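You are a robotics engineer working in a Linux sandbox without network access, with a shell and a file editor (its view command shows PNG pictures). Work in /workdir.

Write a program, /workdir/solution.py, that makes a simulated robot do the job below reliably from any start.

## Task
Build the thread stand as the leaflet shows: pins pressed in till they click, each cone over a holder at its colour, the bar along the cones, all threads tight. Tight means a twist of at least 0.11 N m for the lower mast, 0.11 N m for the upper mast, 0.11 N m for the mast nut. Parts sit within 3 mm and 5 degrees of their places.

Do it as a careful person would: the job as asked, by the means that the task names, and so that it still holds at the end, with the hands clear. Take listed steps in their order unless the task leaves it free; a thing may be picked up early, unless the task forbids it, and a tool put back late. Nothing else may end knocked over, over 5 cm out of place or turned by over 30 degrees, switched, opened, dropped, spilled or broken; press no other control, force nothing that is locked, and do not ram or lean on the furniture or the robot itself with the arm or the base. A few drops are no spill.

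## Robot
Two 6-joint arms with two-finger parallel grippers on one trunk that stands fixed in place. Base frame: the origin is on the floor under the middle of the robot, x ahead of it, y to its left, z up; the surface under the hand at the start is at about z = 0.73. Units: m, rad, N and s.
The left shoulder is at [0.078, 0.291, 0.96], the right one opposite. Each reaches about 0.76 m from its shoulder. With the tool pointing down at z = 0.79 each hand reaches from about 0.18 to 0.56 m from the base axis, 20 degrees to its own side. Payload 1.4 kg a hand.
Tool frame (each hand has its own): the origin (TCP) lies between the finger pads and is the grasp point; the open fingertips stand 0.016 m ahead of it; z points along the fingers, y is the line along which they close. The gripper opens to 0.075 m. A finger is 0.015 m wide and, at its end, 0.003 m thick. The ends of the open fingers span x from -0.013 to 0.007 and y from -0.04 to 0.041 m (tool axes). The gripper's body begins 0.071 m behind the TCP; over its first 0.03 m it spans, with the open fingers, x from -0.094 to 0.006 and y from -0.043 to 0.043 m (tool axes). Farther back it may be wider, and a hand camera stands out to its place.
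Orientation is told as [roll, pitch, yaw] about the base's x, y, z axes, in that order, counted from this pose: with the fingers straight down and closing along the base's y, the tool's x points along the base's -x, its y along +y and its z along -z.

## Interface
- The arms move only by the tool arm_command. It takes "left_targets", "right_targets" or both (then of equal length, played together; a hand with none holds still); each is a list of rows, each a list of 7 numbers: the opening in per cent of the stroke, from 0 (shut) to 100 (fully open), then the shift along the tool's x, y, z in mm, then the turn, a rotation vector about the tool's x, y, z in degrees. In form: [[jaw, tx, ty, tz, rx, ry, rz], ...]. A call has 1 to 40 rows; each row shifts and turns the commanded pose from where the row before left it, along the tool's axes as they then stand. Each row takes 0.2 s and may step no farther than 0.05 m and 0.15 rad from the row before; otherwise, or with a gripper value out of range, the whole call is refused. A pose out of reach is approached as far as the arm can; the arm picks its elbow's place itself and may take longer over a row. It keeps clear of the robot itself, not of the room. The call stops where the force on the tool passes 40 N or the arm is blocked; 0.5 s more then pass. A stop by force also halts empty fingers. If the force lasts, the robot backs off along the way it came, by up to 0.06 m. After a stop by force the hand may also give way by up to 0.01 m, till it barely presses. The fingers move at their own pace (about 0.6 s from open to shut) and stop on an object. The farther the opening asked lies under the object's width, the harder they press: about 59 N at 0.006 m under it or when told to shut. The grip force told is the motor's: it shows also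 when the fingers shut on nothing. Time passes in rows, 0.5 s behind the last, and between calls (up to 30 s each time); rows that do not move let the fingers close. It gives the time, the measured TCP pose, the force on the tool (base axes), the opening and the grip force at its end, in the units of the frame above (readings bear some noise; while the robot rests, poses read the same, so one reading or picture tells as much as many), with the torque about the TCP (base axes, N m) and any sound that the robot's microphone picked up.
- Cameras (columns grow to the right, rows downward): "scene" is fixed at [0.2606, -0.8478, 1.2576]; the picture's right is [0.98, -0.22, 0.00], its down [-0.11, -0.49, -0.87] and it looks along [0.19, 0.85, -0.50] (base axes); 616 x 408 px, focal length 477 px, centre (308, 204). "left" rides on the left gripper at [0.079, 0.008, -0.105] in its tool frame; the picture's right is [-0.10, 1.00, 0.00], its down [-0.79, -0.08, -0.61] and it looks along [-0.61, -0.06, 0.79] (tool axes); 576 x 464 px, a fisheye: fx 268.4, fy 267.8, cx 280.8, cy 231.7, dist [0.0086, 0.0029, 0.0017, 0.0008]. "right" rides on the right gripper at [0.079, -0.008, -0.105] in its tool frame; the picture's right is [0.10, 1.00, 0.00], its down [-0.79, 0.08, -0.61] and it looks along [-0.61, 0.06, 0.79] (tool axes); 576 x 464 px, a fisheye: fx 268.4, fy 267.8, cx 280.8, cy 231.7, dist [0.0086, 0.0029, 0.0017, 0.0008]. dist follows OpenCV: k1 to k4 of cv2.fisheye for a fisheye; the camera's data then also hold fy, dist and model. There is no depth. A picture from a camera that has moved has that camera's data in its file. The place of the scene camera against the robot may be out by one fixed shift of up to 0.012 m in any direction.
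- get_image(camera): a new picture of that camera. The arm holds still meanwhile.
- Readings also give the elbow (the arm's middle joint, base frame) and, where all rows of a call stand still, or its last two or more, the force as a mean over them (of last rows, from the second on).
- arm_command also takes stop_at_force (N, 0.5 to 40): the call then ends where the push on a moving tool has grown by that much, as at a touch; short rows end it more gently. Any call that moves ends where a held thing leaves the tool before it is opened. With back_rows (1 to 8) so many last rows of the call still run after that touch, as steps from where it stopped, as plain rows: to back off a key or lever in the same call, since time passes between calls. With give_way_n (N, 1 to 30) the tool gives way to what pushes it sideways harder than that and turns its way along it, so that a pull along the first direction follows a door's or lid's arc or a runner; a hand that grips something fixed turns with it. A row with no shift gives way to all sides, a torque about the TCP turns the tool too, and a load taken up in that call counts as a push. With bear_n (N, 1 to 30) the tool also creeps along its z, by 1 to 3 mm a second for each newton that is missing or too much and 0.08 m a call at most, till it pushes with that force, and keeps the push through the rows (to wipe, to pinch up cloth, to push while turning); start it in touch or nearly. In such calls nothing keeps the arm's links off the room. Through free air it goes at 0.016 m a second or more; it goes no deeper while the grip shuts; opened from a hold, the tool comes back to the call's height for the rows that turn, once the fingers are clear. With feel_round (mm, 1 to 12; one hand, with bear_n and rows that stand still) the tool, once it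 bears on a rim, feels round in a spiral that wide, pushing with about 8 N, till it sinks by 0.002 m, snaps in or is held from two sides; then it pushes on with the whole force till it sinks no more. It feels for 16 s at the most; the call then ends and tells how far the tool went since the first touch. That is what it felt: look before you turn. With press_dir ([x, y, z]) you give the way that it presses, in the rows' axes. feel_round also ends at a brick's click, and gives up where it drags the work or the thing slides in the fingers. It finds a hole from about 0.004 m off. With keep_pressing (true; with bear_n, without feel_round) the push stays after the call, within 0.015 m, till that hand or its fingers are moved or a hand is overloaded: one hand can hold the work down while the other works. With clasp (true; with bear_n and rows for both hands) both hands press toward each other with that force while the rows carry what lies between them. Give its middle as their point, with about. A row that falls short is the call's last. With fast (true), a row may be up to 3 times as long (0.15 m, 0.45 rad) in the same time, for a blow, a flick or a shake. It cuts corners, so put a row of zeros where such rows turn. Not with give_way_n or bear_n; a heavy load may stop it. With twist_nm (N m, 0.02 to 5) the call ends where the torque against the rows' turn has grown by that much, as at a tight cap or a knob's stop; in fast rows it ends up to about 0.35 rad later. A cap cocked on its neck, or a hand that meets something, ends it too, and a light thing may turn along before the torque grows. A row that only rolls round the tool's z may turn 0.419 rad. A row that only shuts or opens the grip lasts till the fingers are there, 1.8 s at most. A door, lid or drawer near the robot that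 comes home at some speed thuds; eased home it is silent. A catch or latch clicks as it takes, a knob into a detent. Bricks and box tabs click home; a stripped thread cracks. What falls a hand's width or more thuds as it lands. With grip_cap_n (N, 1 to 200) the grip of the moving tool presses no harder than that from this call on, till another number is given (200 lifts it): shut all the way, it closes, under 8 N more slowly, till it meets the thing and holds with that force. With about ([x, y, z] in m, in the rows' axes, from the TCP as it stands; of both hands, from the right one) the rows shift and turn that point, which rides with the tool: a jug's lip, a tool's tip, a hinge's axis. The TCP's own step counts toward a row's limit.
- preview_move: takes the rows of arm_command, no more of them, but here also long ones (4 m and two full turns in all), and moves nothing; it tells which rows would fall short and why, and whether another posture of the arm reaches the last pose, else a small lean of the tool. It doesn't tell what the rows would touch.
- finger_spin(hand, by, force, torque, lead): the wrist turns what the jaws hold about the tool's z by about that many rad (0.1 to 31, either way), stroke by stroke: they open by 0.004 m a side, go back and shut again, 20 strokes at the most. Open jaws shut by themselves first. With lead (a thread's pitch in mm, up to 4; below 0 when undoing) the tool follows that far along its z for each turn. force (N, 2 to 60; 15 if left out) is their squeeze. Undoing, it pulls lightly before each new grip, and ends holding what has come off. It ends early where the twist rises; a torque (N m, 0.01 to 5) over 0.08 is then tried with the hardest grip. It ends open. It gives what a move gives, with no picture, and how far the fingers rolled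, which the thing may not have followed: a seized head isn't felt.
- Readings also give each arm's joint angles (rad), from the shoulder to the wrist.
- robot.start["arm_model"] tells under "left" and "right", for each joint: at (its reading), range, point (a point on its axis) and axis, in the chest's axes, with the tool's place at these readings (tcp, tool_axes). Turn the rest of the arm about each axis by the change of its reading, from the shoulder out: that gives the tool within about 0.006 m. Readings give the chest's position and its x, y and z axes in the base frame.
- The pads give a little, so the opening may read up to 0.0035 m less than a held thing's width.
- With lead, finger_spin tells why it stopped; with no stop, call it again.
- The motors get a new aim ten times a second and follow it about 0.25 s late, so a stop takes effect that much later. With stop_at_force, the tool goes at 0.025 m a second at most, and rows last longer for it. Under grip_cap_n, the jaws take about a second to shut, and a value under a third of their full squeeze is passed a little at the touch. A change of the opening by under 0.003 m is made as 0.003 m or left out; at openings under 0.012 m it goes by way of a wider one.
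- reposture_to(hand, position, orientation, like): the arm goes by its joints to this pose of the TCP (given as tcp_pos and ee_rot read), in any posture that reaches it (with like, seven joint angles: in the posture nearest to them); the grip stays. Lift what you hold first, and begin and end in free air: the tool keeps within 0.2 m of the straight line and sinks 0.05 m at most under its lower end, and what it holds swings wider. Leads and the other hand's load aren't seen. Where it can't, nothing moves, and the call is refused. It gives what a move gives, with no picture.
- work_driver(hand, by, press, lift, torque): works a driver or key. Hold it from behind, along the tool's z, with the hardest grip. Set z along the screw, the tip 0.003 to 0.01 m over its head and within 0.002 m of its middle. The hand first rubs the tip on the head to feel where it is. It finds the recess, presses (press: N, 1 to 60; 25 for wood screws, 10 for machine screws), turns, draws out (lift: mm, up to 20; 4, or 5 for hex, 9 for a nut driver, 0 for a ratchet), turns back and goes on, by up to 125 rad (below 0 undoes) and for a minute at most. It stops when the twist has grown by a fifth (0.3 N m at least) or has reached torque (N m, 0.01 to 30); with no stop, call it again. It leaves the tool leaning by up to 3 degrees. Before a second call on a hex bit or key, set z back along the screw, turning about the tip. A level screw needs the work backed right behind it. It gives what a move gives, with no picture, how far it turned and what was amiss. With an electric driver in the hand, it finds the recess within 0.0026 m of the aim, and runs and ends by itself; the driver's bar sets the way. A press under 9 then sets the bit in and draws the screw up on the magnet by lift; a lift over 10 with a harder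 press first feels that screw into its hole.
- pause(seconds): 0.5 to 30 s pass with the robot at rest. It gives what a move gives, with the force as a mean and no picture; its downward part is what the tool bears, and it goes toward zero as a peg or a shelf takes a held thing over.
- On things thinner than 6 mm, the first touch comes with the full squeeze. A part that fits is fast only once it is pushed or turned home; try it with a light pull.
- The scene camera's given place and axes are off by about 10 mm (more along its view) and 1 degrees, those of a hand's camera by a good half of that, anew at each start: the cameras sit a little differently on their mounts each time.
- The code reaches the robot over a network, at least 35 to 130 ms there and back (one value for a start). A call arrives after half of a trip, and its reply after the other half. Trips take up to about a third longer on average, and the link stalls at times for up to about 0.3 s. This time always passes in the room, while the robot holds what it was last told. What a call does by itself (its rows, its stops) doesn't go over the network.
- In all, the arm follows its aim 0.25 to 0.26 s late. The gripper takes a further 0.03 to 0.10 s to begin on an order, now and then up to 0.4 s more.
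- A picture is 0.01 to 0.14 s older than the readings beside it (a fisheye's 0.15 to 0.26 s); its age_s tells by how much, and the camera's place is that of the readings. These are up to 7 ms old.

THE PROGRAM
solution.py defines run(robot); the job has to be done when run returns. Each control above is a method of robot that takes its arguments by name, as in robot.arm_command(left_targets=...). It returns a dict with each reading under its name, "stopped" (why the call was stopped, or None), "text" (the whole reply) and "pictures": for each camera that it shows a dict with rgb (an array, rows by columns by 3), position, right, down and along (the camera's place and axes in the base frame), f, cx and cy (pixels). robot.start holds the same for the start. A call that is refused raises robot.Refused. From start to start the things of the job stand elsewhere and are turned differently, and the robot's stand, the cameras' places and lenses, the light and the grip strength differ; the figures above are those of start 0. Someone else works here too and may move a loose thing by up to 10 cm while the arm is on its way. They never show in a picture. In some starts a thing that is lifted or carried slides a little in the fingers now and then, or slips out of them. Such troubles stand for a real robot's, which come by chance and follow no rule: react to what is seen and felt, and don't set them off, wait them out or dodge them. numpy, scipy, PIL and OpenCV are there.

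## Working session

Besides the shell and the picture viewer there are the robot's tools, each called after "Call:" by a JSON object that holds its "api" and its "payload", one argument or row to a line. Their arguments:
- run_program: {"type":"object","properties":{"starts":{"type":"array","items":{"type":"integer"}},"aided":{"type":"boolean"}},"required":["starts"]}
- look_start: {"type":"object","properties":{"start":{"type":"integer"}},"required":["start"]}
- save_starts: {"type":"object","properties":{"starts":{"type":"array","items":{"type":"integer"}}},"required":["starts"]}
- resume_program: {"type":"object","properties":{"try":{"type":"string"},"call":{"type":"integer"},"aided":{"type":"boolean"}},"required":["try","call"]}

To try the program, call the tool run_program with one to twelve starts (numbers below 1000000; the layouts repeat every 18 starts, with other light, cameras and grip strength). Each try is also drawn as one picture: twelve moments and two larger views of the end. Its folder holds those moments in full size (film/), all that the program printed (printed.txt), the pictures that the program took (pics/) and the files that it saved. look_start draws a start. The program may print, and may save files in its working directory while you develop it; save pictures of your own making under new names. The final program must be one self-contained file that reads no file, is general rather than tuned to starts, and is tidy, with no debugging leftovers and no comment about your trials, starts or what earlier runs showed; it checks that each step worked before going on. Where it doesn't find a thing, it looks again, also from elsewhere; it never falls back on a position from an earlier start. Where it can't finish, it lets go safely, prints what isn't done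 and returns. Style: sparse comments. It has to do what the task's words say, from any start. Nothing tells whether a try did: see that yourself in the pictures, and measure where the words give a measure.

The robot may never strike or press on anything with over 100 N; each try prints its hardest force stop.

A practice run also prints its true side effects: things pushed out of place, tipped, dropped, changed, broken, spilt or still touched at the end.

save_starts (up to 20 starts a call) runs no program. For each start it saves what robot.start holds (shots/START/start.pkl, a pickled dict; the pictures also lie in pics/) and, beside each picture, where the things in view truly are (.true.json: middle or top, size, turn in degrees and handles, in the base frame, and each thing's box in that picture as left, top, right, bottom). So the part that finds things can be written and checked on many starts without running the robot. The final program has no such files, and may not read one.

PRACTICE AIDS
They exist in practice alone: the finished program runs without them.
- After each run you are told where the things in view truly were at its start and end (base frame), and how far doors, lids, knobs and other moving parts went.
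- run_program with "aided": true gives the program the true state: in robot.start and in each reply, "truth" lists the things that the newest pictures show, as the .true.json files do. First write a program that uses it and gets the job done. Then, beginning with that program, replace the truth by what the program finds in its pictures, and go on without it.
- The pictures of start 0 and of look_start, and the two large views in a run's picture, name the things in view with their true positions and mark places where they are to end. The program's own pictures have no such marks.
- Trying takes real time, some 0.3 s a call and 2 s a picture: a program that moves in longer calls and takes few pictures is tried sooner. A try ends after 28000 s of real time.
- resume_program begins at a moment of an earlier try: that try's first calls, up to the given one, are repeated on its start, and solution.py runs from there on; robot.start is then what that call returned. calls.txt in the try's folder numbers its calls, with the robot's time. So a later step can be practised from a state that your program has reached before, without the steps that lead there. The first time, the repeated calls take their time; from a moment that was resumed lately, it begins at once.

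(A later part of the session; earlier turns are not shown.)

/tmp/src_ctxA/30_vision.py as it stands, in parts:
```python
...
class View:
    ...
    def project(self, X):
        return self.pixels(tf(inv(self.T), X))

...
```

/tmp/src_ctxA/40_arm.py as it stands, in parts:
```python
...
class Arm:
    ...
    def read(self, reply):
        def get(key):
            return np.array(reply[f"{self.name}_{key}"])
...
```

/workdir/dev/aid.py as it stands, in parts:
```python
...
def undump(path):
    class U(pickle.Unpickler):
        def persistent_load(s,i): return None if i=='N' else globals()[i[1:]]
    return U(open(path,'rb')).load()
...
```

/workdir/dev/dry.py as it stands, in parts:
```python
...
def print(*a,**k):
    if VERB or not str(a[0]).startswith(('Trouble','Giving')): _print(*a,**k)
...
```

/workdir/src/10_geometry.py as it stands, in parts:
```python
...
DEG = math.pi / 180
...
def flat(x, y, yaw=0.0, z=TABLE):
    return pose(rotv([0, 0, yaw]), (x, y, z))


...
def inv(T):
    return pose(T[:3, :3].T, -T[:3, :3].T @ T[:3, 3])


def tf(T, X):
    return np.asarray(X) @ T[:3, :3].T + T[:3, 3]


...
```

```bash
cd /workdir && cat dev/e21.py && grep -h DROP runs/038_*/out.txt | cut -c1-330; ls runs/038_start138; cat dev/dry.py; cat dev/off.py
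```

```text
def run(robot):
    robot=Proxy(robot); w=Builder(robot); rng=np.random.default_rng(int(abs(robot.start['left_tcp_pos'][0])*1e4))
    w.persist(w.get_bearings); w.persist(w.draw_in); w.persist(w.take_stock); dev_mark(w,'drawn')
    steps=w.steps(); log=[]
    for k in (0,2,4,5,6,8,9,10,12,15,14):
        name,seat=steps[k]
        try:
            goal=seated(w.base.T,seat); rise=hover(KINDS[name].shape,seat)
            if k in(5,14,15): goal=raised(goal,-.03)
            plan=w.plan(w.loose(name),goal,rise)
            if plan.arm is None: continue
            arm,thing=plan.arm,plan.thing; p0=thing.p.copy(); w.pick(plan)
            h=w.placing(arm,thing,arm.grip,goal,rise)[1]; q=arm.solve(hand_pose(arm.grip,goal[:3,3]+rise*UP,h)); w.rest(w.other(arm),q)
            path=arm.steps(w.room(arm).route(q),.025); poses=arm.rows_to(arm.lead(path)[0]); n=min(int(rng.integers(4,11)),len(poses)-1)
            arm.held=None; w.things.remove(thing); poses=poses[:n+3]
            arm.play(poses,[0.]*n+[.075]*(len(poses)-n)); robot.pause(seconds=3); robot.get_image(camera='scene')
            tr=sorted([t for t in robot.truth if t['name']==name and t['tilt']>2 and norm(np.array(t['centre'][:2])-p0[:2])>.003],key=lambda t:norm(np.array(t['centre'][:2])-arm.T[:2,3]))
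            print('DROP',name,'from',p0,'row',n,'of',len(path),'hand',arm.T[:3,3],'->',tr and (tr[0]['centre'],tr[0]['tilt']))
            w.back_off(arm,.05)
        except Exception as e:
            print('ERR',name,repr(e))
            for a in w.arms: a.held=None
    w.unsure=True; views=[v for o in(0,.07,-.05) for v in w.survey(o)]
    S=w.sightings; w.sightings=[]; dump(dict(w=w,views=views,truth=list(robot.known.values()),last=robot.truth),'drops.pk'); w.sightings=S
    dev_mark(w,'end')
DROP spool pin from [0.43 0.27 0.74] row 6 of 31 hand [0.55 0.19 0.94] -> ([0.505, 0.289, 0.734], 90)
DROP spool pin from [0.43 0.23 0.74] row 7 of 12 hand [0.46 0.05 0.83] -> ([0.458, 0.047, 0.753], 90)
DROP lower mast from [0.54 0.31 0.75] row 6 of 27 hand [0.65 0.22 0.94] -> ([0.605, 0.289, 0.751], 78)
DROP upper mast from [0.56 0.25 0.75] row 4 of 17 hand [0.51 0.11 0.88] -> []
DROP cone holder from [ 0.55 -0.25  0.73] row 7 of 11 hand [ 0.41 -0.16  0.85] -> []
DROP cone holder from [0.33 0.25 0.73] row 8 of 17 hand [0.41 0.08 0.88] -> []
DROP cone holder from [0.34 0.38 0.73] row 10 of 25 hand [0.42 0.3  0.9 ] -> ([0.375, 0.365, 0.749], 180)
DROP brown thread cone from [ 0.53 -0.45  0.73] row 9 of 32 hand [ 0.59 -0.25  0.88] -> []
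DROP black thread cone from [ 0.48 -0.32  0.73] row 9 of 14 hand [ 0.43 -0.09  0.92] -> []
DROP mast nut from [ 0.35 -0.26  0.73] row 9 of 18 hand [ 0.46 -0.07  0.94] -> []
DROP thread guide bar from [ 0.32 -0.    0.73] row 9 of 14 hand [ 0.43 -0.06  0.98] -> ([0.43, -0.007, 0.758], 90)
DROP spool pin from [0.35 0.35 0.74] row 4 of 28 hand [0.46 0.26 0.85] -> ([0.456, 0.278, 0.734], 90)
DROP spool pin from [0.36 0.31 0.74] row 6 of 15 hand [0.44 0.14 0.84] -> ([0.435, 0.189, 0.753], 90)
DROP lower mast from [0.49 0.35 0.75] row 5 of 22 hand [0.47 0.25 0.89] -> []
DROP upper mast from [0.51 0.29 0.75] row 5 of 16 hand [0.5  0.11 0.9 ] -> []
DROP cone holder from [0.3  0.14 0.73] row 9 of 18 hand [ 0.45 -0.08  0.84] -> []
DROP cone holder from [0.26 0.23 0.73] row 4 of 14 hand [0.39 0.14 0.82] -> []
DROP red thread cone from [ 0.34 -0.47  0.73] row 10 of 41 hand [ 0.5  -0.38  0.95] -> ([0.556, -0.395, 0.754], 96)
DROP blue thread cone from [ 0.25 -0.21  0.73] row 5 of 16 hand [ 0.37 -0.14  0.89] -> ([0.217, -0.171, 0.754], 96)
DROP mast nut from [0.21 0.07 0.73] row 10 of 24 hand [0.37 0.04 0.88] -> ([0.39, -0.141, 0.744], 90)
DROP thread guide bar from [ 0.32 -0.1   0.73] row 9 of 15 hand [0.44 0.04 0.98] -> ([0.472, -0.027, 0.758], 90)
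DROP spool pin from [0.54 0.33 0.74] row 5 of 28 hand [0.56 0.23 0.88] -> []
DROP spool pin from [0.54 0.29 0.74] row 10 of 15 hand [0.5  0.07 0.83] -> ([0.507, 0.067, 0.753], 90)
DROP lower mast from [0.62 0.32 0.75] row 6 of 20 hand [0.55 0.18 0.87] -> ([0.553, 0.199, 0.754], 76)
DROP upper mast from [0.63 0.27 0.75] row 8 of 17 hand [0.52 0.05 0.92] -> ([0.614, 0.09, 0.739], 90)
DROP cone holder from [0.43 0.48 0.73] row 4 of 41 hand [0.42 0.48 0.91] -> []
DROP cone holder from [0.42 0.29 0.73] row 4 of 17 hand [0.45 0.16 0.85] -> []
DROP cone holder from [0.41 0.37 0.73] row 6 of 15 hand [0.51 0.21 0.83] -> ([0.482, 0.284, 0.757], 34)
DROP brown thread cone from [ 0.6  -0.32  0.73] row 5 of 30 hand [ 0.6  -0.3   0.95] -> []
DROP black thread cone from [ 0.5  -0.32  0.73] row 9 of 27 hand [ 0.61 -0.27  0.94] -> ([0.522, -0.524, 0.754], 96)
DROP thread guide bar from [0.37 0.1  0.73] row 6 of 14 hand [ 0.46 -0.01  0.95] -> ([0.438, 0.061, 0.762], 3)
DROP spool pin from [0.45 0.35 0.74] row 5 of 25 hand [0.51 0.19 0.83] -> ([0.543, 0.261, 0.734], 90)
DROP spool pin from [0.44 0.39 0.74] row 8 of 19 hand [0.47 0.2  0.84] -> ([0.498, 0.239, 0.747], 69)
DROP lower mast from [0.59 0.42 0.75] row 4 of 23 hand [0.54 0.31 0.88] -> []
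DROP upper mast from [0.6  0.36 0.75] row 10 of 20 hand [0.5  0.09 0.91] -> []
DROP cone holder from [0.36 0.39 0.73] row 6 of 32 hand [0.46 0.3  0.84] -> ([0.326, 0.358, 0.749], 180)
DROP red thread cone from [ 0.35 -0.34  0.73] row 10 of 28 hand [ 0.51 -0.11  0.9 ] -> ([0.529, -0.236, 0.754], 96)
DROP blue thread cone from [ 0.26 -0.14  0.73] row 5 of 14 hand [ 0.38 -0.09  0.9 ] -> []
DROP thread guide bar from [ 0.28 -0.    0.73] row 7 of 16 hand [0.42 0.03 0.94] -> []
calls.txt
drawn.ck
drops.pk
end.ck
film
film.png
lag.pk
log.txt
o
out.txt
pics
printed.txt
solution.py
"""dry run of the planning: perfect arms, known things.  python3 dev/dry.py first last [level]"""
import os; os.environ['OMP_NUM_THREADS']=os.environ['OPENBLAS_NUM_THREADS']='1'
exec(open('/workdir/dev/off.py').read())
import traceback
ALL=pickle.load(open('/workdir/dev/all.pk','rb')); VERB=os.environ.get('V')
def mk(n,T): return Thing(n,Base() if 'base' in n else KINDS[n].shape,T.copy())
def draw(things,title='',ground=None):
    im=np.full((330,520,3),255,np.uint8)
    def P(X): X=np.atleast_2d(X); return np.c_[260-X[:,1]*400,340-X[:,0]*400].astype(np.int32)
    for t in things:
        col={'red':(0,0,255),'blu':(255,0,0),'bro':(30,70,130),'bla':(0,0,0),'thr':(0,200,255),'mas':(255,0,255),'low':(0,0,0),'upp':(150,150,150)}.get(t.name[:3],(0,150,0))
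        cv2.polylines(im,[cv2.convexHull(P(tf(t.T,np.vstack(t.shape.slices))))],True,col,2)
    if ground is not None: cv2.polylines(im,[P(ground[:,0])],True,(220,220,220),1)
    for y in(.3,-.3): cv2.circle(im,tuple(P([.06,y])[0]),4,(0,0,0),-1); cv2.circle(im,tuple(P([.06,y])[0]),240,(200,200,200),1)
    cv2.putText(im,title,(10,20),0,.5,(0,0,0),1); cv2.rectangle(im,(0,0),(519,329),(0,0,0)); return im
def groups(things):
    G=[[t] for t in things if t.shape not in FAST]
    for g in G: g+=[t for t in things if t.shape in FAST and t.seat is None and SLOTS[t.shape][0]==g[0].name]
    return G
def gap(g,things):
    rest=[t for t in things if t not in g]
    return min((Solids(rest).distance(tf(t.T,t.shape.balls[:,:3]))-t.shape.balls[:,3]).min() for t in g)
def nudge(rng,g,things,far,turn,least=.012,lim=None):
    old=[t.T for t in g]
    for _ in range(50):
        a=rng.uniform(0,7); d=far*rng.uniform(.5,1); c=g[0].p
        M=shift(c[0]+d*math.cos(a),c[1]+d*math.sin(a),0)@flat(0,0,rng.uniform(-turn,turn),0)@shift(-c[0],-c[1],0)
        for t,T in zip(g,old): t.T=M@T
        if gap(g,things)>least and .2<g[0].p[0]<.72 and -.6<g[0].p[1]<.55 and (lim is None or g[0].p[1]<lim): return True
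        for t,T in zip(g,old): t.T=T
def layout(seed,level):
    rng=np.random.default_rng(seed); things=[mk(*x) for x in ALL[seed%18]]
    if not any(t.shape is NUT for t in things):
        n=Thing('mast nut',NUT,None); things.append(n)
        while True:
            n.T=flat(rng.uniform(.28,.62),rng.uniform(-.36,.15))
            if gap([n],things)>.025: break
    if level:
        M=shift(rng.normal(0,.008*level),rng.normal(0,.015*level),0)@shift(.45,0,0)@flat(0,0,rng.normal(0,.02*level),0)@shift(-.45,0,0)
        for t in things: t.T=M@t.T
        for g in groups(things): nudge(rng,g,things,.02*level,.1*level,.02)
    return things,rng
class Dummy: T=np.eye(4)
class DryArm(Arm):
    def play(s,poses,jaws=None,**o):
        w=s.w; s.text,s.stopped='',None; w.calls+=1; w.rows+=len(poses)
        if 'twist_nm' in o and w.turned>THREADED[s.held.shape]/PITCH-.3: s.text='torque grew'; return False
        Q=[s.kin.ik(T) for T in poses]
        if any(q is None for q in Q): w.flag('UNREACH %s'%where()); raise Trouble('unreachable row')
        by=where()
        if 'go' not in by.split('<')[:2]:
            c=s.T@s.grip if s.held else s.T; p=c[:3,3]
            near=[t for t in w.things if t is s.held or t.shape in HOLDS and (norm((t.p-p)[:2])<.02 or t.shape is BAR and norm(t.p-p)<.08) or t is w.base and 'haul' in by]
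            g=w.room(s,near,load=False).clearance(Q[::2]).min()
            if g<-.004: w.flag('TOUCH %.0f %s'%(g*1e3,by))
        s.way=0.; s.q=Q[-1]; s.command=s.reading=poses[-1]
        if jaws: s.jaw=jaws[-1]
        if s.jaw: s.width=s.jaw
        elif s.held: s.width=HOLDS[s.held.shape].across-.001
        else: s.width=w.expect
        return True
    def realign(s): s.adrift=False
    def strain(s,*a): return np.zeros(6)
def where(): return '<'.join(f.name for f in traceback.extract_stack()[-3:-8:-1] if f.name not in('follow','slide'))
_press=Mating.press
Mating.press=lambda s,z,f:_press(s,z-.0015*(sys._getframe(1).f_code.co_name=='offer'),f)
class Dry(Builder):
    def flag(s,m):
        if m not in s.flags: s.flags.append(m)
    def look(s,arm):
        for a in s.arms:
            if a.held: a.held.T=a.T@a.grip
        return Dummy
    def cover(s,v): pass
    def sight(s,thing,v):
        if thing is s.base and sys._getframe(1).f_code.co_name=='haul' and s.hauled:
            s.hauled=False; return thing.T@shift(0,AXIS_Y,0)@flat(*s.rng.normal(0,.003,2),s.rng.normal(0,.04),0)@shift(0,-AXIS_Y,0)
        s.hauled=sys._getframe(1).f_code.co_name=='haul'
        return thing.T
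    def haul(s,*a): s.expect=.007; super().haul(*a)
    def grasp(s,plan):
        s.expect=HOLDS[plan.thing.shape].across-.001; s.picks+=1
        if s.picks==s.victim and (plan.thing.shape not in FAST or s.loose(plan.thing.name)):
            g=[g for g in groups(s.things) if plan.thing in g][0]
            if nudge(s.rng,g,s.things,.1,.3,lim=s.bounds.left-.07): s.moved=g[0].name; raise Trouble('moved')
        super().grasp(plan)
    def check_things(s,v): pass
    def regard_held(s,arm,v,d=False):
        if s.sides and s.side_view(arm) is None: s.flag('noside '+arm.held.name[-6:])
    def press_in(s,m): m.press(PLATE-.012,1)
    def examine(s,*a): return 1,np.zeros(6)
    def find_base(s): s.things=[]; s.survey(); s.things=[s.base]; s.bounds=s.bounds._replace(far=max(s.bounds.far,tf(s.base.T,corners(-.195,.195,-.055,.055,0))[:,0].max()+.04))
    def calibrate(s,count,doubt):
        for arm in s.arms:
            s.rest(s.other(arm)); arm.jaw=STROKE; Q=list(s.calibration_looks(arm,count))
            if len(Q)<count: s.flag('few looks')
            for q in Q[:2]: s.go(arm,q)
    def list_things(s,views): s.things=list(s.world)
def dev_note(w,*a):
    if VERB and a[0] in('plan','aside','site','bar arms'): print('  ',*map(fmt,a))
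    if a[0]=='plan' and a[1]<getattr(w,'worst',(9,))[0] and a[1]>-9: w.worst=(round(float(a[1]),2),a[2][1][-6:])
    if a[0]=='site': w.asides.append('site %.2f %.2f'%tuple(a[2])+' bar'*bool(a[3])+' legs %d'%len(a[1]))
    if a[0]=='aside': w.asides.append(a[1].split()[-1])
def dev_mark(w,*a): w.stage=a[0]
def dev_lag(*a): pass
def dev_fit(*a): pass
def dev_trouble(w):
    e=sys.exc_info()
    if str(e[1])!='moved': w.flag('%s: %s @%s'%(w.stage,e[1],'<'.join(f.name for f in traceback.extract_tb(e[2])[::-1][:4])))
_print=print
def print(*a,**k):
    if VERB or not str(a[0]).startswith(('Trouble','Giving')): _print(*a,**k)
def dry(seed,level):
    class R: start=pickle.load(open(f'/workdir/shots/{seed%18}/start.pkl','rb')); Refused=KeyError
    w=Dry(R); w.world,w.rng=layout(seed,level); w.base=w.world[[t.name for t in w.world].index('cone stand base')]; w.base.shape.order=COLOURS
    w.flags,w.calls,w.rows,w.picks,w.asides,w.stage,w.moved,w.hauled=[],0,0,0,[],'start','',False
    w.victim=int(w.rng.integers(1,19)) if level else -1; w.sides=bool(os.environ.get('SIDES'))
    for a in w.arms:
        a.__class__=DryArm; a.w=w; a.lag[:]=0; a.cal.set(a.cal.MEAN+w.rng.normal(size=29)*a.cal.SIGMA*(level>0)*.8)
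    first=draw(w.world); t0=time.process_time(); left=w.build()
    print(seed,'FAIL '+w.stage if left else 'ok','%.0fs'%(time.process_time()-t0),'rows',w.rows,'aside',w.asides,getattr(w,'worst',''),w.moved and 'moved '+w.moved,*['\n      '+f for f in w.flags[:4]],flush=True)
    if left or VERB: cv2.imwrite(f'/workdir/v/dry{seed}.png',np.hstack([first,draw(w.things,str(seed),w.ground)]))
    return w
if __name__=='__main__':
    for seed in range(int(sys.argv[1]),int(sys.argv[2])): dry(seed,float(sys.argv[3]) if len(sys.argv)>3 else 0)
import glob,sys,time
for p in sorted(glob.glob('/workdir/src/*.py'))+['/workdir/dev/aid.py']: exec(compile(open(p).read(),p,'exec'))
SETS=sorted(glob.glob('/workdir/runs/0*/data.pk'))
def load(path):
    d=undump(path); w=d['w']; w.things=[]; G=w.base.T@inv(d['B0'])
    for v in d["sv"]+d["cv"]: revive(v); v.hands=[h+(None,None) if len(h)==4 else h for h in v.hands]; w.cover(v)
    T=truth_things(d['truth'])
    for t in d['truth']:
        if t['name']=='mast nut': T.append(Thing('mast nut',NUT,flat(*t['centre'][:2])))
    P=np.array([t.p for t in T if t.shape is PIN]); e=P[P[:,1].argmax()]-P[P[:,1].argmin()]
    T.append(Thing('pin rack',PIN_RACK,flat(*P.mean(0)[:2],math.atan2(e[1],e[0]))))
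    P=np.array([t.p for t in T if t.shape in(LOWER,UPPER)]); e=P[1]-P[0]
    T.append(Thing('mast rack',MAST_RACK,flat(*P.mean(0)[:2],math.atan2(e[1],e[0]))))
    for t in T: t.T=G@t.T
    d['things']=T; return d
```

```bash
cd /workdir && cat > /tmp/v1.py <<'E'
exec(open('dev/off.py').read())
for s in (138,142,132,141):
    d=undump(f'runs/038_start{s}/drops.pk')
    print(s,len(d['views']))
    for t in d['last']: print('  ',t['name'],t['centre'],t['tilt'],t['yaw'],t.get('foot_top_z'))
    ims=[v.rgb[...,::-1] for v in d['views'][:8]]
    cv2.imwrite(f'v/drop{s}.png',np.vstack([np.hstack(ims[:3]),np.hstack(ims[4:7])]))
print(d['last'][0])
E
python3 /tmp/v1.py
```

```text
138 24
   cone stand base [0.455, 0.005, 0.749] 0 95.0 [0.73, 0.769]
   cone holder [0.261, 0.479, 0.748] 0 17.0 [0.73, 0.767]
   brown thread cone [0.378, -0.368, 0.785] 0 78.0 [0.73, 0.84]
   cone holder [0.262, 0.305, 0.748] 0 122.0 [0.73, 0.767]
   blue thread cone [0.217, -0.171, 0.754] 96 103.0 [0.713, 0.796]
   cone holder [0.327, 0.144, 0.748] 0 106.0 [0.73, 0.767]
   black thread cone [0.5, -0.25, 0.785] 0 138.0 [0.73, 0.84]
   cone holder [0.417, -0.024, 0.767] 0 -144.0 [0.749, 0.786]
   red thread cone [0.556, -0.395, 0.754] 96 112.0 [0.712, 0.796]
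   thread guide bar [0.472, -0.027, 0.758] 90 -89.0 [0.749, 0.767]
   spool pin [0.337, 0.437, 0.776] 0 9.0 [0.736, 0.816]
   spool pin [0.344, 0.394, 0.776] 0 9.0 [0.736, 0.816]
   spool pin [0.456, 0.278, 0.734] 90 55.0 [0.728, 0.74]
   spool pin [0.435, 0.189, 0.753] 90 12.0 [0.747, 0.759]
   lower mast [0.448, 0.302, 0.791] 0 15.0 [0.73, 0.852]
   upper mast [0.512, 0.181, 0.788] 0 8.0 [0.73, 0.846]
142 23
   cone stand base [0.455, 0.031, 0.749] 0 86.0 [0.73, 0.769]
   cone holder [0.326, 0.358, 0.749] 180 -177.0 [0.73, 0.767]
   brown thread cone [0.512, -0.383, 0.785] 0 -161.0 [0.73, 0.84]
   cone holder [0.251, 0.375, 0.748] 0 55.0 [0.73, 0.767]
   blue thread cone [0.306, -0.117, 0.754] 96 -78.0 [0.708, 0.8]
   cone holder [0.314, 0.298, 0.748] 0 -64.0 [0.73, 0.767]
   black thread cone [0.339, -0.233, 0.785] 0 -37.0 [0.73, 0.84]
   cone holder [0.303, 0.13, 0.748] 0 85.0 [0.73, 0.767]
   red thread cone [0.529, -0.236, 0.754] 96 -156.0 [0.711, 0.798]
   thread guide bar [0.398, -0.01, 0.755] 0 -82.0 [0.749, 0.761]
   spool pin [0.434, 0.485, 0.776] 0 1.0 [0.736, 0.816]
   spool pin [0.435, 0.441, 0.776] 0 1.0 [0.736, 0.816]
   spool pin [0.498, 0.239, 0.747] 69 159.0 [0.728, 0.766]
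   spool pin [0.543, 0.261, 0.734] 90 37.0 [0.729, 0.739]
   lower mast [0.523, 0.4, 0.791] 0 5.0 [0.73, 0.852]
   upper mast [0.537, 0.147, 0.788] 0 -15.0 [0.73, 0.846]
132 22
   cone stand base [0.448, -0.021, 0.749] 0 -105.0 [0.73, 0.769]
   cone holder [0.375, 0.365, 0.749] 180 -25.0 [0.73, 0.767]
   brown thread cone [0.575, -0.311, 0.785] 0 -178.0 [0.73, 0.84]
   cone holder [0.437, -0.179, 0.767] 0 -105.0 [0.749, 0.786]
   blue thread cone [0.383, -0.34, 0.785] 0 -71.0 [0.73, 0.84]
   cone holder [0.377, 0.098, 0.749] 99 -108.0 [0.719, 0.78]
   black thread cone [0.462, -0.125, 0.804] 0 -41.0 [0.749, 0.859]
   cone holder [0.432, -0.402, 0.748] 0 -120.0 [0.73, 0.767]
   red thread cone [0.395, -0.483, 0.785] 0 152.0 [0.73, 0.84]
   thread guide bar [0.43, -0.007, 0.758] 90 -102.0 [0.749, 0.767]
   spool pin [0.435, 0.359, 0.776] 0 0.0 [0.736, 0.816]
   spool pin [0.436, 0.315, 0.776] 0 0.0 [0.736, 0.816]
   spool pin [0.497, 0.279, 0.734] 90 -125.0 [0.728, 0.74]
   spool pin [0.458, 0.047, 0.753] 90 -17.0 [0.748, 0.758]
   lower mast [0.605, 0.29, 0.751] 78 -120.0 [0.726, 0.775]
   upper mast [0.557, 0.169, 0.788] 0 6.0 [0.73, 0.846]
141 22
   cone stand base [0.464, 0.004, 0.749] 0 -105.0 [0.73, 0.769]
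   cone holder [0.436, 0.485, 0.748] 0 -147.0 [0.73, 0.767]
   brown thread cone [0.619, -0.313, 0.785] 0 157.0 [0.73, 0.84]
   cone holder [0.498, 0.271, 0.748] 0 -72.0 [0.73, 0.767]
   blue thread cone [0.544, -0.248, 0.785] 0 -132.0 [0.73, 0.84]
   cone holder [0.409, 0.229, 0.748] 0 -166.0 [0.73, 0.767]
   black thread cone [0.522, -0.524, 0.754] 96 21.0 [0.709, 0.8]
   cone holder [0.473, -0.249, 0.748] 0 164.0 [0.73, 0.767]
   red thread cone [0.399, -0.304, 0.785] 0 98.0 [0.73, 0.84]
   thread guide bar [0.438, 0.061, 0.762] 3 -98.0 [0.749, 0.774]
   spool pin [0.525, 0.421, 0.776] 0 9.0 [0.736, 0.816]
   spool pin [0.532, 0.377, 0.776] 0 9.0 [0.736, 0.816]
   spool pin [0.507, 0.067, 0.753] 90 -18.0 [0.747, 0.759]
   spool pin [0.467, 0.102, 0.753] 90 -70.0 [0.747, 0.759]
   lower mast [0.553, 0.199, 0.754] 76 3.0 [0.729, 0.779]
   upper mast [0.614, 0.09, 0.739] 90 75.0 [0.729, 0.749]
{'name': 'cone stand base', 'centre': [0.464, 0.004, 0.749], 'size': [0.39, 0.111, 0.039], 'yaw': -105.0, 'tilt': 0, 'foot_top_z': [0.73, 0.769]}
```

View /workdir/v/drop138.png

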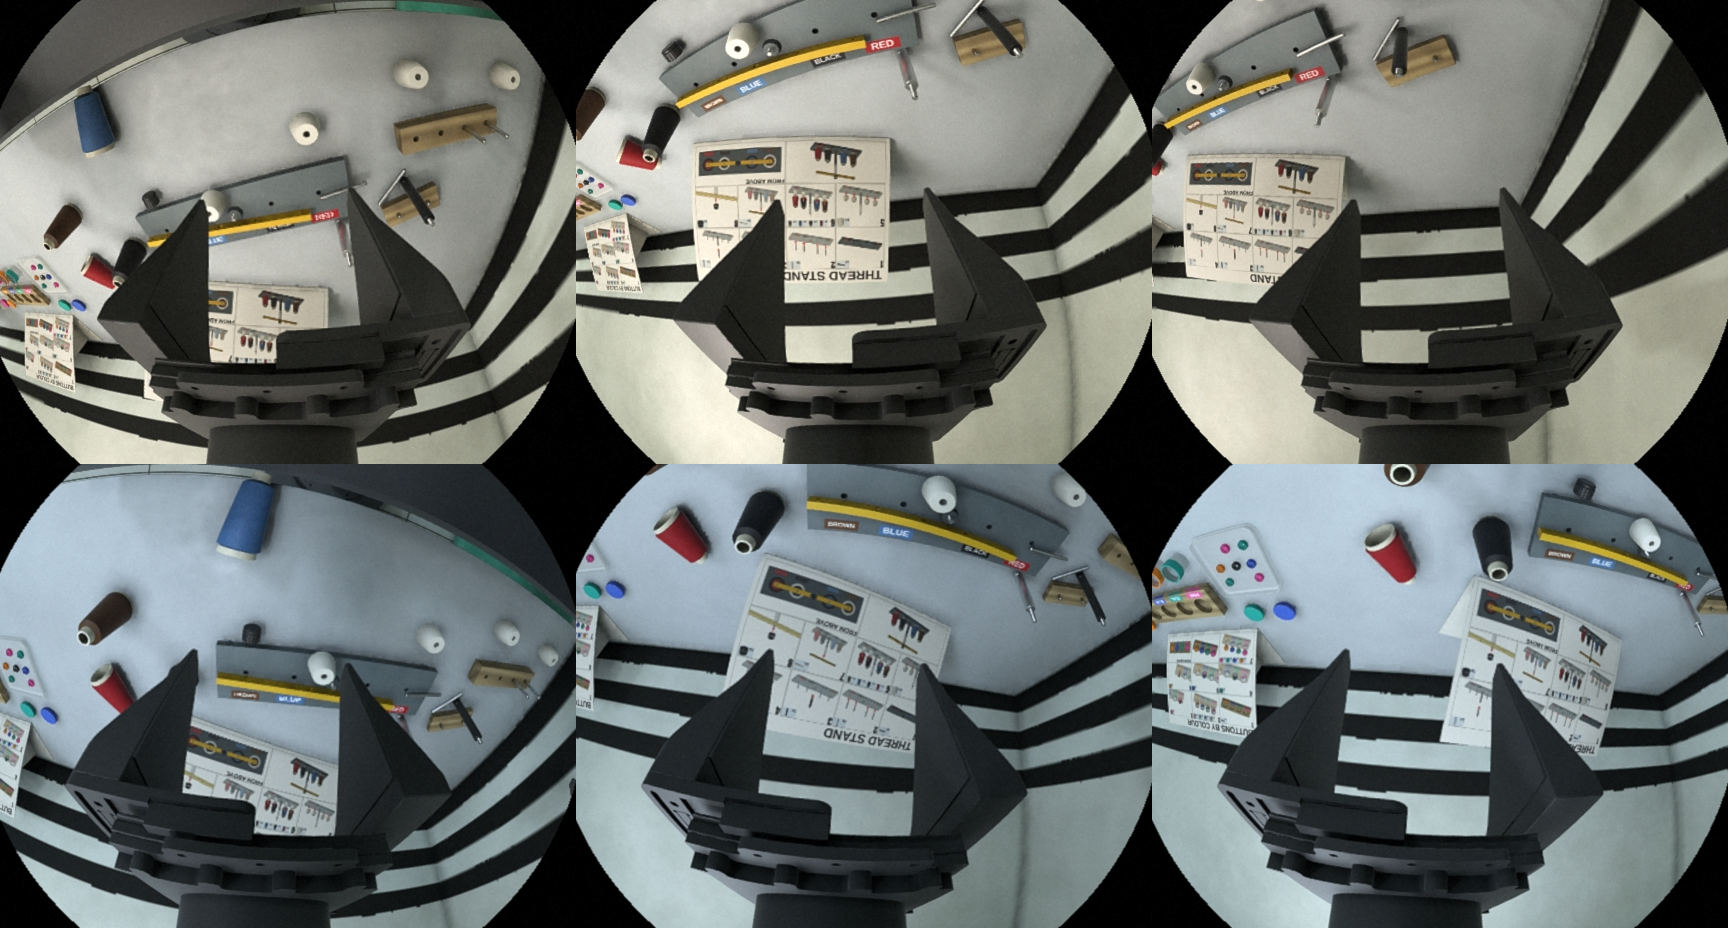

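View /workdir/v/drop141.png

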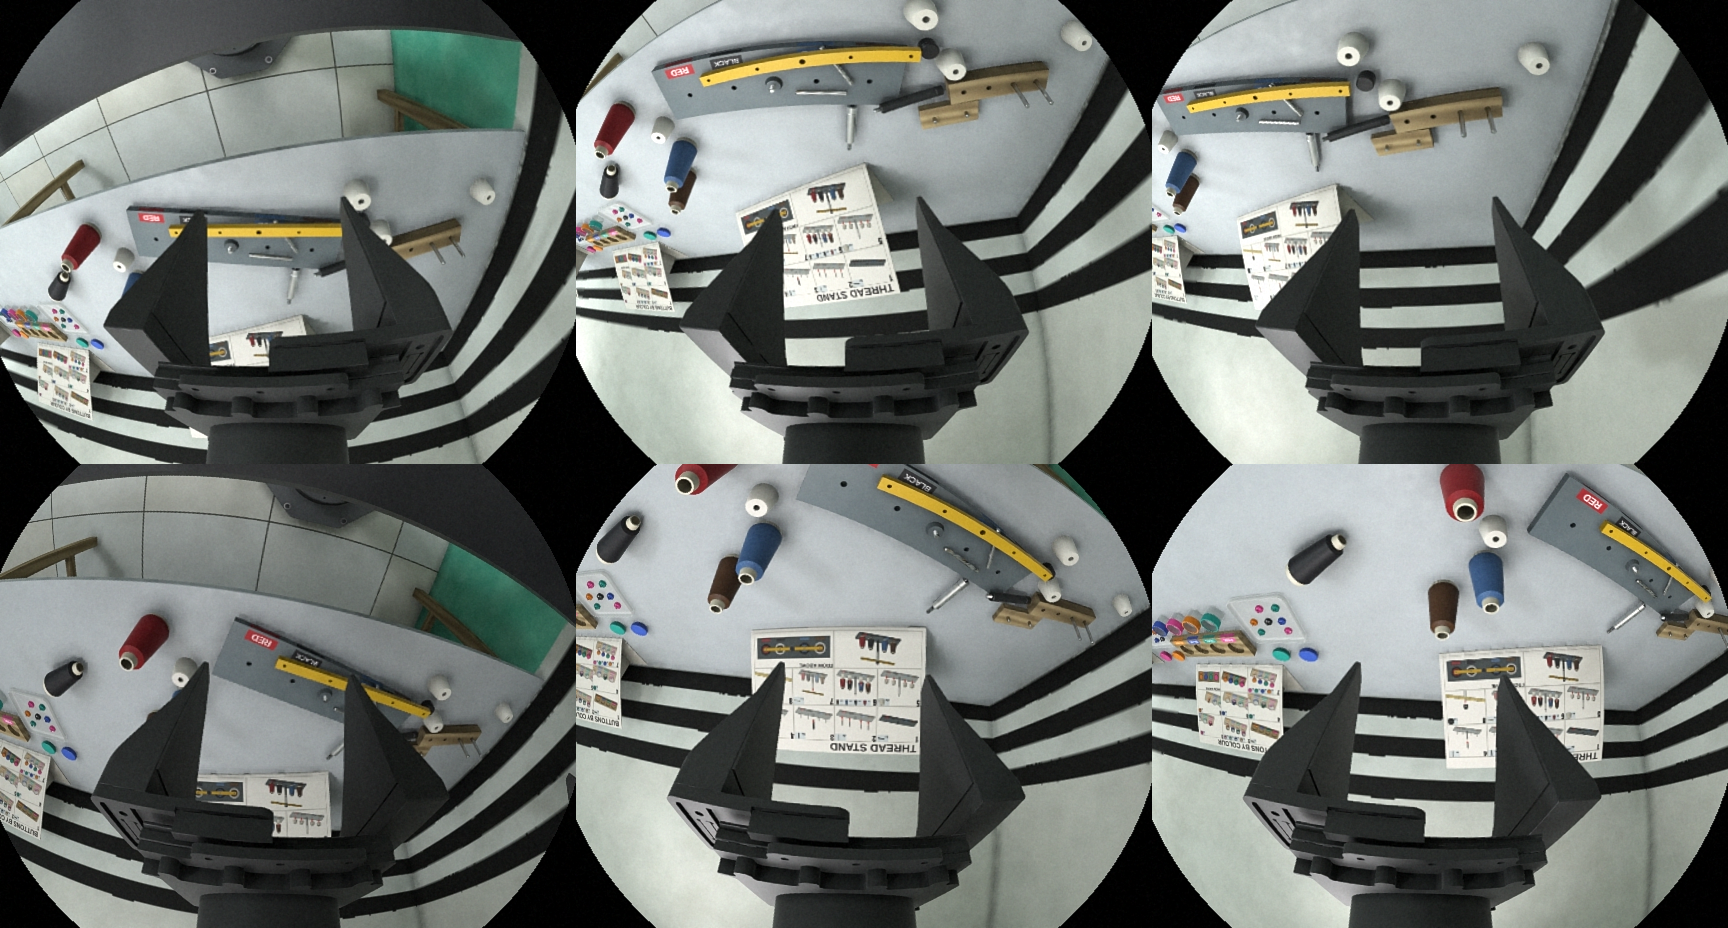

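```bash
cd /workdir && for s in 129 131; do grep -n -B14 -A4 -m1 "slipped" runs/037_start$s/out.txt | cut -c1-260; done; grep -l "left the tool\|slipped" runs/*/log.txt runs/*/out.txt runs/*/printed.txt 2>/dev/null; cat dev/rep.py
```

```text
155-  #446 down [-0.32 -2.47 -0.7 ] [-1.9  0.8  1.8]
156-  #449 left 0.60 [-0.12 -0.88 -0.   -0.03 -0.01  0.04] cone holder [ 1.25 -2.69  0.1  -0.14  0.24 -0.02] score 0.53 n 70 share 0.80 ([0.458, -0.084], 0.749, -141.0, 0)
157-
158-MARK s8 cone holder t=0 checkpoint s8 call 449 real 568 cpu 56
159-  #449 plan 1.61 ('left', 'cone holder', 0.6200000000000001, np.float64(0.47839307391221525))
160-Trouble: the cone holder has been moved.
161-   at check_things:1424 < grasp:1544 < pick:1563 < bring:1963 < mount:2046 < persist:2101 # 452
162-   truth []
163-  #470 base found 0.87 [ 0.22 -1.4  -0.23 -0.   -0.   -0.13]
164-    brown thr 0.79 [ 569. -330.  730.] 9;    blue thre 0.86 [ 346. -261.  730.] 10;    black thr 0.78 [ 491. -276.  730.] 10;    red threa 0.85 [ 385. -366.  730.] 10;    thread gu 0.85 [321.   1. 730.] 9;    pin block 0.61 [432. 288. 730.] 9999;    peg bo
165-  #470 plan 1.61 ('left', 'cone holder', 0.6200000000000001, np.float64(0.5426686369335207))
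166-  #473 sight cone holder [-0.44  0.56 -0.2   0.01  0.05  0.01] score 0.64 n 87 share 1.00 ([0.332, 0.467], 0.73, -142.0, 0)
167-  #476 gripped 39.60 54.50 [-0.93  0.68 -0.37  0.01 -0.3  -0.12]
168-# 478 stopped in row 7 (left hand): the held thing left the tool; the commanded pose is now the measured one
169:Trouble: the cone holder slipped out of the left hand.
170-   at play:910 < follow:972 < go:1159 < visit:1176 < offer:1900 < bring:1964 < mount:2046 < persist:2101 # 479
171-   truth [('cone holder', [0.53, 0.449, 0.749], 99)]
172-  #498 base found 0.87 [ 0.53  0.13 -0.13 -0.02  0.   -0.01]
173-    brown thr 0.79 [ 569. -331.  730.] 10;    blue thre 0.86 [ 346. -261.  730.] 10;    black thr 0.78 [ 491. -277.  730.] 9;    red threa 0.82 [ 385. -366.  730.] 10;    thread gu 0.85 [322.   0. 730.] 10;    pin block 0.61 [432. 287. 730.] 9999;    peg b
251-  #679 plan 1.39 ('left', 'black thread cone', 0.74, np.float64(-1.298460715179669))
252-  #682 sight black thread cone [-1.67  2.79  1.53  0.13  0.21 -0.03] score 0.61 n 159 share 0.91 ([0.503, 0.051], 0.749, -84.0, 0)
253-  #692 gripped 44.60 53.80 [-1.39  0.18  1.01 -0.88  1.03 -0.23]
254-  #694 held 2.3 -0.1 black thread cone [ 0.79 -0.28  0.2  -0.02 -0.17  0.  ] score 0.49 n 116 share 0.80 ([0.502, 0.051], 0.75, -84.0, 1)
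255-  #694 sight cone stand base [-0.86  0.72  1.24 -0.04  0.13 -0.7 ] score 0.31 n 119 share 0.25 ([0.497, -0.014], 0.73, 77.0, 0)
256-  #701 down [-0.43 -0.18  1.02] [ 3.7 -0.1 -0.6]
257-  #704 left 0.53 [-0.51  0.85  0.24  0.01 -0.   -0.02] black thread cone [-1.34  1.6   0.45  0.21  0.13 -0.92] score 0.53 n 160 share 0.91 ([0.505, 0.052], 0.749, -85.0, 0)
258-
259-MARK s12 blue thread cone t=0 checkpoint s12 call 704 real 885 cpu 102
260-  #704 plan 1.61 ('right', 'blue thread cone', 0.6200000000000001, np.float64(0.07068475131232174))
261-  #707 sight blue thread cone [-1.33 -0.21  1.33  0.04 -0.04 -0.  ] score 0.65 n 174 share 1.00 ([0.423, -0.273], 0.73, -24.0, 0)
262-  #711 gripped 45.60 54.10 [-0.63 -0.48 -0.36 -0.15 -0.03 -0.27]
263-# 713 heard: thud | stopped in row 10 (right hand): the held thing left the tool; the commanded pose is now the measured one
264-# 713 heard: thud | stopped in row 10 (right hand): the held thing left the tool; the commanded pose is now the measured one
265:Trouble: the blue thread cone slipped out of the right hand.
266-   at play:910 < follow:972 < go:1159 < visit:1176 < offer:1900 < bring:1964 < mount:2046 < persist:2101 # 714
267-   truth [('blue thread cone', [0.595, -0.123, 0.754], 96)]
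268-  #734 base found 0.66 [-0.99  0.42  0.14 -0.    0.03 -0.11]
269-    brown thr 0.67 [ 682. -327.  730.] 5;    thread gu 0.80 [407. 120. 730.] 0;    pin block 0.59 [529. 297. 730.] 2;    peg board 0.67 [663. 295. 730.] 3;    mast nut 0.74 [474. 301. 730.] 1;  #734 missing ['blue thread cone']
runs/015_start9/log.txt
runs/033_start5/log.txt
runs/037_start129/log.txt
runs/037_start131/log.txt
runs/037_start129/out.txt
runs/037_start131/out.txt
runs/015_start9/printed.txt
runs/030_start104/printed.txt
runs/033_start5/printed.txt
runs/037_start129/printed.txt
runs/037_start131/printed.txt
"""short report of runs: python3 dev/rep.py 036"""
import sys,glob,re,collections
for d in sorted(sum((glob.glob(f'/workdir/runs/{a}*') for a in sys.argv[1:]),[])):
    L=open(d+'/out.txt').read().split('\n'); stage='-'; pecks=collections.OrderedDict(); out=[]; low=[]; left=[]; turns=[]; press=[]
    for l in L:
        if l.startswith('MARK'): stage=l.split()[1]
        if ' peck ' in l: pecks[stage]=pecks.get(stage,0)+1
        if l.startswith(('Trouble','Giving','Not fit','The hands')) or l.startswith('# '): out.append(stage+' '+l[:170])
        m=re.search(r"missing (\[.*\])",l)
        if m and m.group(1)!='[]': out.append(stage+' missing '+m.group(1)[:100])
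        m=re.search(r"#(\d+) (sight|held|left|side|again) .*?([a-z]+) \[[^\]]*\] score ([\d.]+)",l)
        if m and float(m.group(4))<(.36 if m.group(2)!='held' else .3): low.append('%s:%s-%s%s'%(m.group(1),m.group(2),m.group(3),m.group(4)[1:]))
        m=re.search(r"stroke ([-\d.]+) ([\d.]+) False",l)
        if m: turns.append(stage+':'+m.group(2))
        m=re.search(r" press (\d+)",l)
        if m and int(m.group(1))>14: press.append(stage+':'+m.group(1))
    print(d.split('/')[-1],'pecks',{k:v for k,v in pecks.items() if v>1},'aside',sum(' aside ' in l for l in L),'stops',*turns,'press',*press)
    if low: print('   low',*low)
    for o in out[:14]: print('   ',o)
```

```bash
cd /workdir && grep -h "held " runs/03[4-7]_*/out.txt | awk '{print $3,$4,$5,$6,$7}' | sort -n -r | head -20; grep -c "gripped" runs/03[4-7]_*/out.txt; cat runs/037_start129/printed.txt | tail -40 | cut -c1-300
```

```text
11.1 0.0 brown thread cone
4.9 3.3 mast nut [
4.9 0.0 black thread cone
2.8 -2.2 cone holder [-0.32
2.3 -0.1 black thread cone
2.0 2.6 mast nut [
1.6 -0.5 blue thread cone
1.1 2.7 mast nut [
0.6 -27.7 upper mast [
0.2 0.2 red thread cone
0.2 -4.4 spool pin [
stopped in row 7 (left
heard: thud | stopped in
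heard: thud | stopped in
-0.3 -1.2 spool pin [-0.17
-0.5 -2.4 spool pin [-0.64
-0.6 -0.1 black thread cone
-0.7 -27.4 upper mast [
-0.8 0.8 brown thread cone
-0.8 -31.2 spool pin [
runs/034_start108/out.txt:2
runs/034_start109/out.txt:13
runs/035_start109/out.txt:0
runs/036_start115/out.txt:20
runs/036_start125/out.txt:22
runs/037_start126/out.txt:18
runs/037_start127/out.txt:20
runs/037_start128/out.txt:18
runs/037_start129/out.txt:13
runs/037_start130/out.txt:22
runs/037_start131/out.txt:23
Trouble: the cone holder has been moved.
Trouble: the cone holder slipped out of the left hand.
Trouble: the cone holder isn't in sight.
Trouble: the cone holder isn't in sight.
Trouble: the cone holder isn't in sight.
Trouble: the cone holder isn't in sight.
Trouble: the cone holder isn't in sight.
Trouble: the cone holder isn't in sight.
Giving up: trying again didn't help.
Not fitted: cone holder, brown thread cone, blue thread cone, black thread cone, red thread cone, thread guide bar, mast nut.
```

```bash
cd /workdir && rm -rf /tmp/src_ctxB && cp -r src /tmp/src_ctxB && cat > /tmp/v2.py <<'E'
exec(open('dev/off.py').read())
rows=[]
for s in (138,142,132,141):
    d=undump(f'runs/038_start{s}/drops.pk'); w=d['w']
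    b=[t for t in d['last'] if 'base' in t['name']][0]; G=w.base.T@inv(flat(*b['centre'][:2],b['yaw']*DEG))
    T=[t for t in d['last'] if ('pin' in t['name'] or 'mast' in t['name']) and t['foot_top_z'][0]<.7355 or t['tilt']==180 or t['name']=='spool pin' and t['tilt']>5]
    T+=[t for t in d['truth'] if 'nut' in t['name']][-1:]
    for t in T:
        p=tf(G,t['centre']); V=[v for v in d['views'][:8] if 30<v.project(p)[1]<230 and 60<v.project(p)[0]<516]
        V=sorted(V,key=lambda v:norm(v.T[:3,3]-p))[:2]; ims=[]
        for v in (V*2)[:2]:
            u,vv=v.project(p); im=cv2.getRectSubPix(v.rgb[...,::-1].copy(),(90,90),(float(u),float(vv))); im=cv2.resize(im,None,fx=2.2,fy=2.2,interpolation=cv2.INTER_CUBIC)
            cv2.putText(im,'%d %s %d'%(s,t['name'][-10:],t['tilt']),(2,12),0,.4,(0,0,255),1); ims.append(im)
        if ims: rows.append(np.hstack(ims))
rows+=[rows[0]*0]*(-len(rows)%4)
cv2.imwrite('v/a.png',np.vstack([np.hstack(rows[i:i+4]) for i in range(0,len(rows),4)]))
E
python3 /tmp/v2.py
```

```text
(no output)
```

View /workdir/v/a.png

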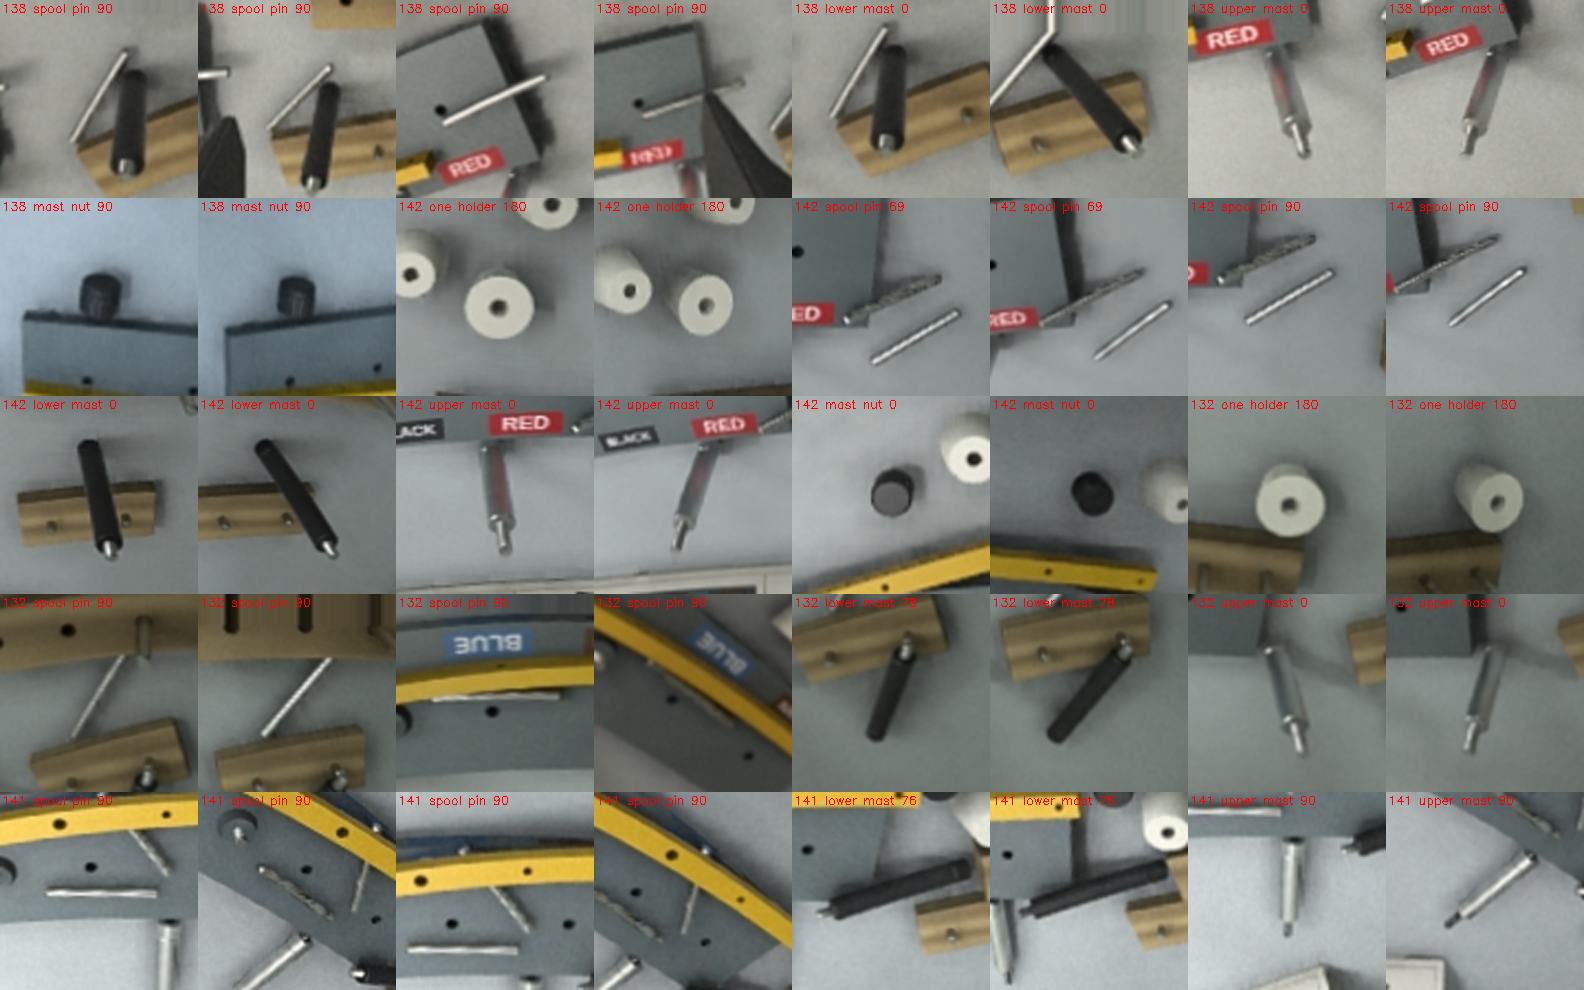

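```bash
cd /workdir && cat dev/ed.py
python3 - <<'E'
exec(open('dev/off.py').read())
for s in (138,142,132,141):
    d=undump(f'runs/038_start{s}/drops.pk'); w=d['w']
    print(s,[(t.name,t.p.round(3).tolist()) for t in w.things][:30], w.emptied)
E
```

```text
def sub(path,a,b):
    path='/workdir/'+path; s=open(path).read(); assert s.count(a)>=1,(path,a); open(path,'w').write(s.replace(a,b,1))
def between(path,a,b,new):
    path='/workdir/'+path; s=open(path).read(); i=s.index(a); j=s.index(b,i+1) if b else len(s); open(path,'w').write(s[:i]+new+s[j:])
138 [('cone stand base', [0.455, 0.006, 0.73]), ('brown thread cone', [0.377, -0.367, 0.73]), ('black thread cone', [0.499, -0.249, 0.73]), ('pin block', [0.346, 0.374, 0.73]), ('peg board', [0.5, 0.319, 0.73]), ('spool pin', [0.343, 0.396, 0.736]), ('spool pin', [0.336, 0.439, 0.736]), ('cone holder', [0.261, 0.307, 0.73]), ('cone holder', [0.259, 0.482, 0.73])] {None, ('peg board', 0.03), ('pin block', -0.066), ('pin block', -0.022), ('peg board', -0.03)}
142 [('cone stand base', [0.451, 0.021, 0.73]), ('brown thread cone', [0.496, -0.395, 0.73]), ('black thread cone', [0.328, -0.24, 0.73]), ('pin block', [0.444, 0.412, 0.73]), ('peg board', [0.596, 0.392, 0.73]), ('spool pin', [0.442, 0.433, 0.736]), ('spool pin', [0.442, 0.477, 0.736]), ('cone holder', [0.315, 0.293, 0.73]), ('cone holder', [0.3, 0.199, 0.73]), ('cone holder', [0.255, 0.372, 0.73]), ('mast nut', [0.322, 0.066, 0.73])] {None, ('peg board', 0.03), ('pin block', -0.066), ('pin block', -0.022), ('peg board', -0.03)}
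132 [('cone stand base', [0.439, -0.018, 0.73]), ('blue thread cone', [0.378, -0.339, 0.73]), ('red thread cone', [0.391, -0.482, 0.73]), ('pin block', [0.426, 0.296, 0.73]), ('peg board', [0.554, 0.281, 0.73]), ('spool pin', [0.425, 0.318, 0.736]), ('spool pin', [0.424, 0.362, 0.736]), ('cone holder', [0.426, -0.401, 0.73])] {None, ('peg board', 0.03), ('pin block', -0.066), ('pin block', -0.022), ('peg board', -0.03)}
141 [('cone stand base', [0.468, 0.001, 0.73]), ('blue thread cone', [0.55, -0.25, 0.73]), ('red thread cone', [0.404, -0.306, 0.73]), ('pin block', [0.534, 0.354, 0.73]), ('peg board', [0.625, 0.296, 0.73]), ('spool pin', [0.532, 0.375, 0.736]), ('spool pin', [0.528, 0.419, 0.736]), ('cone holder', [0.478, -0.251, 0.73]), ('mast nut', [0.477, 0.245, 0.73])] {None, ('peg board', 0.03), ('pin block', -0.066), ('pin block', -0.022), ('peg board', -0.03)}
```

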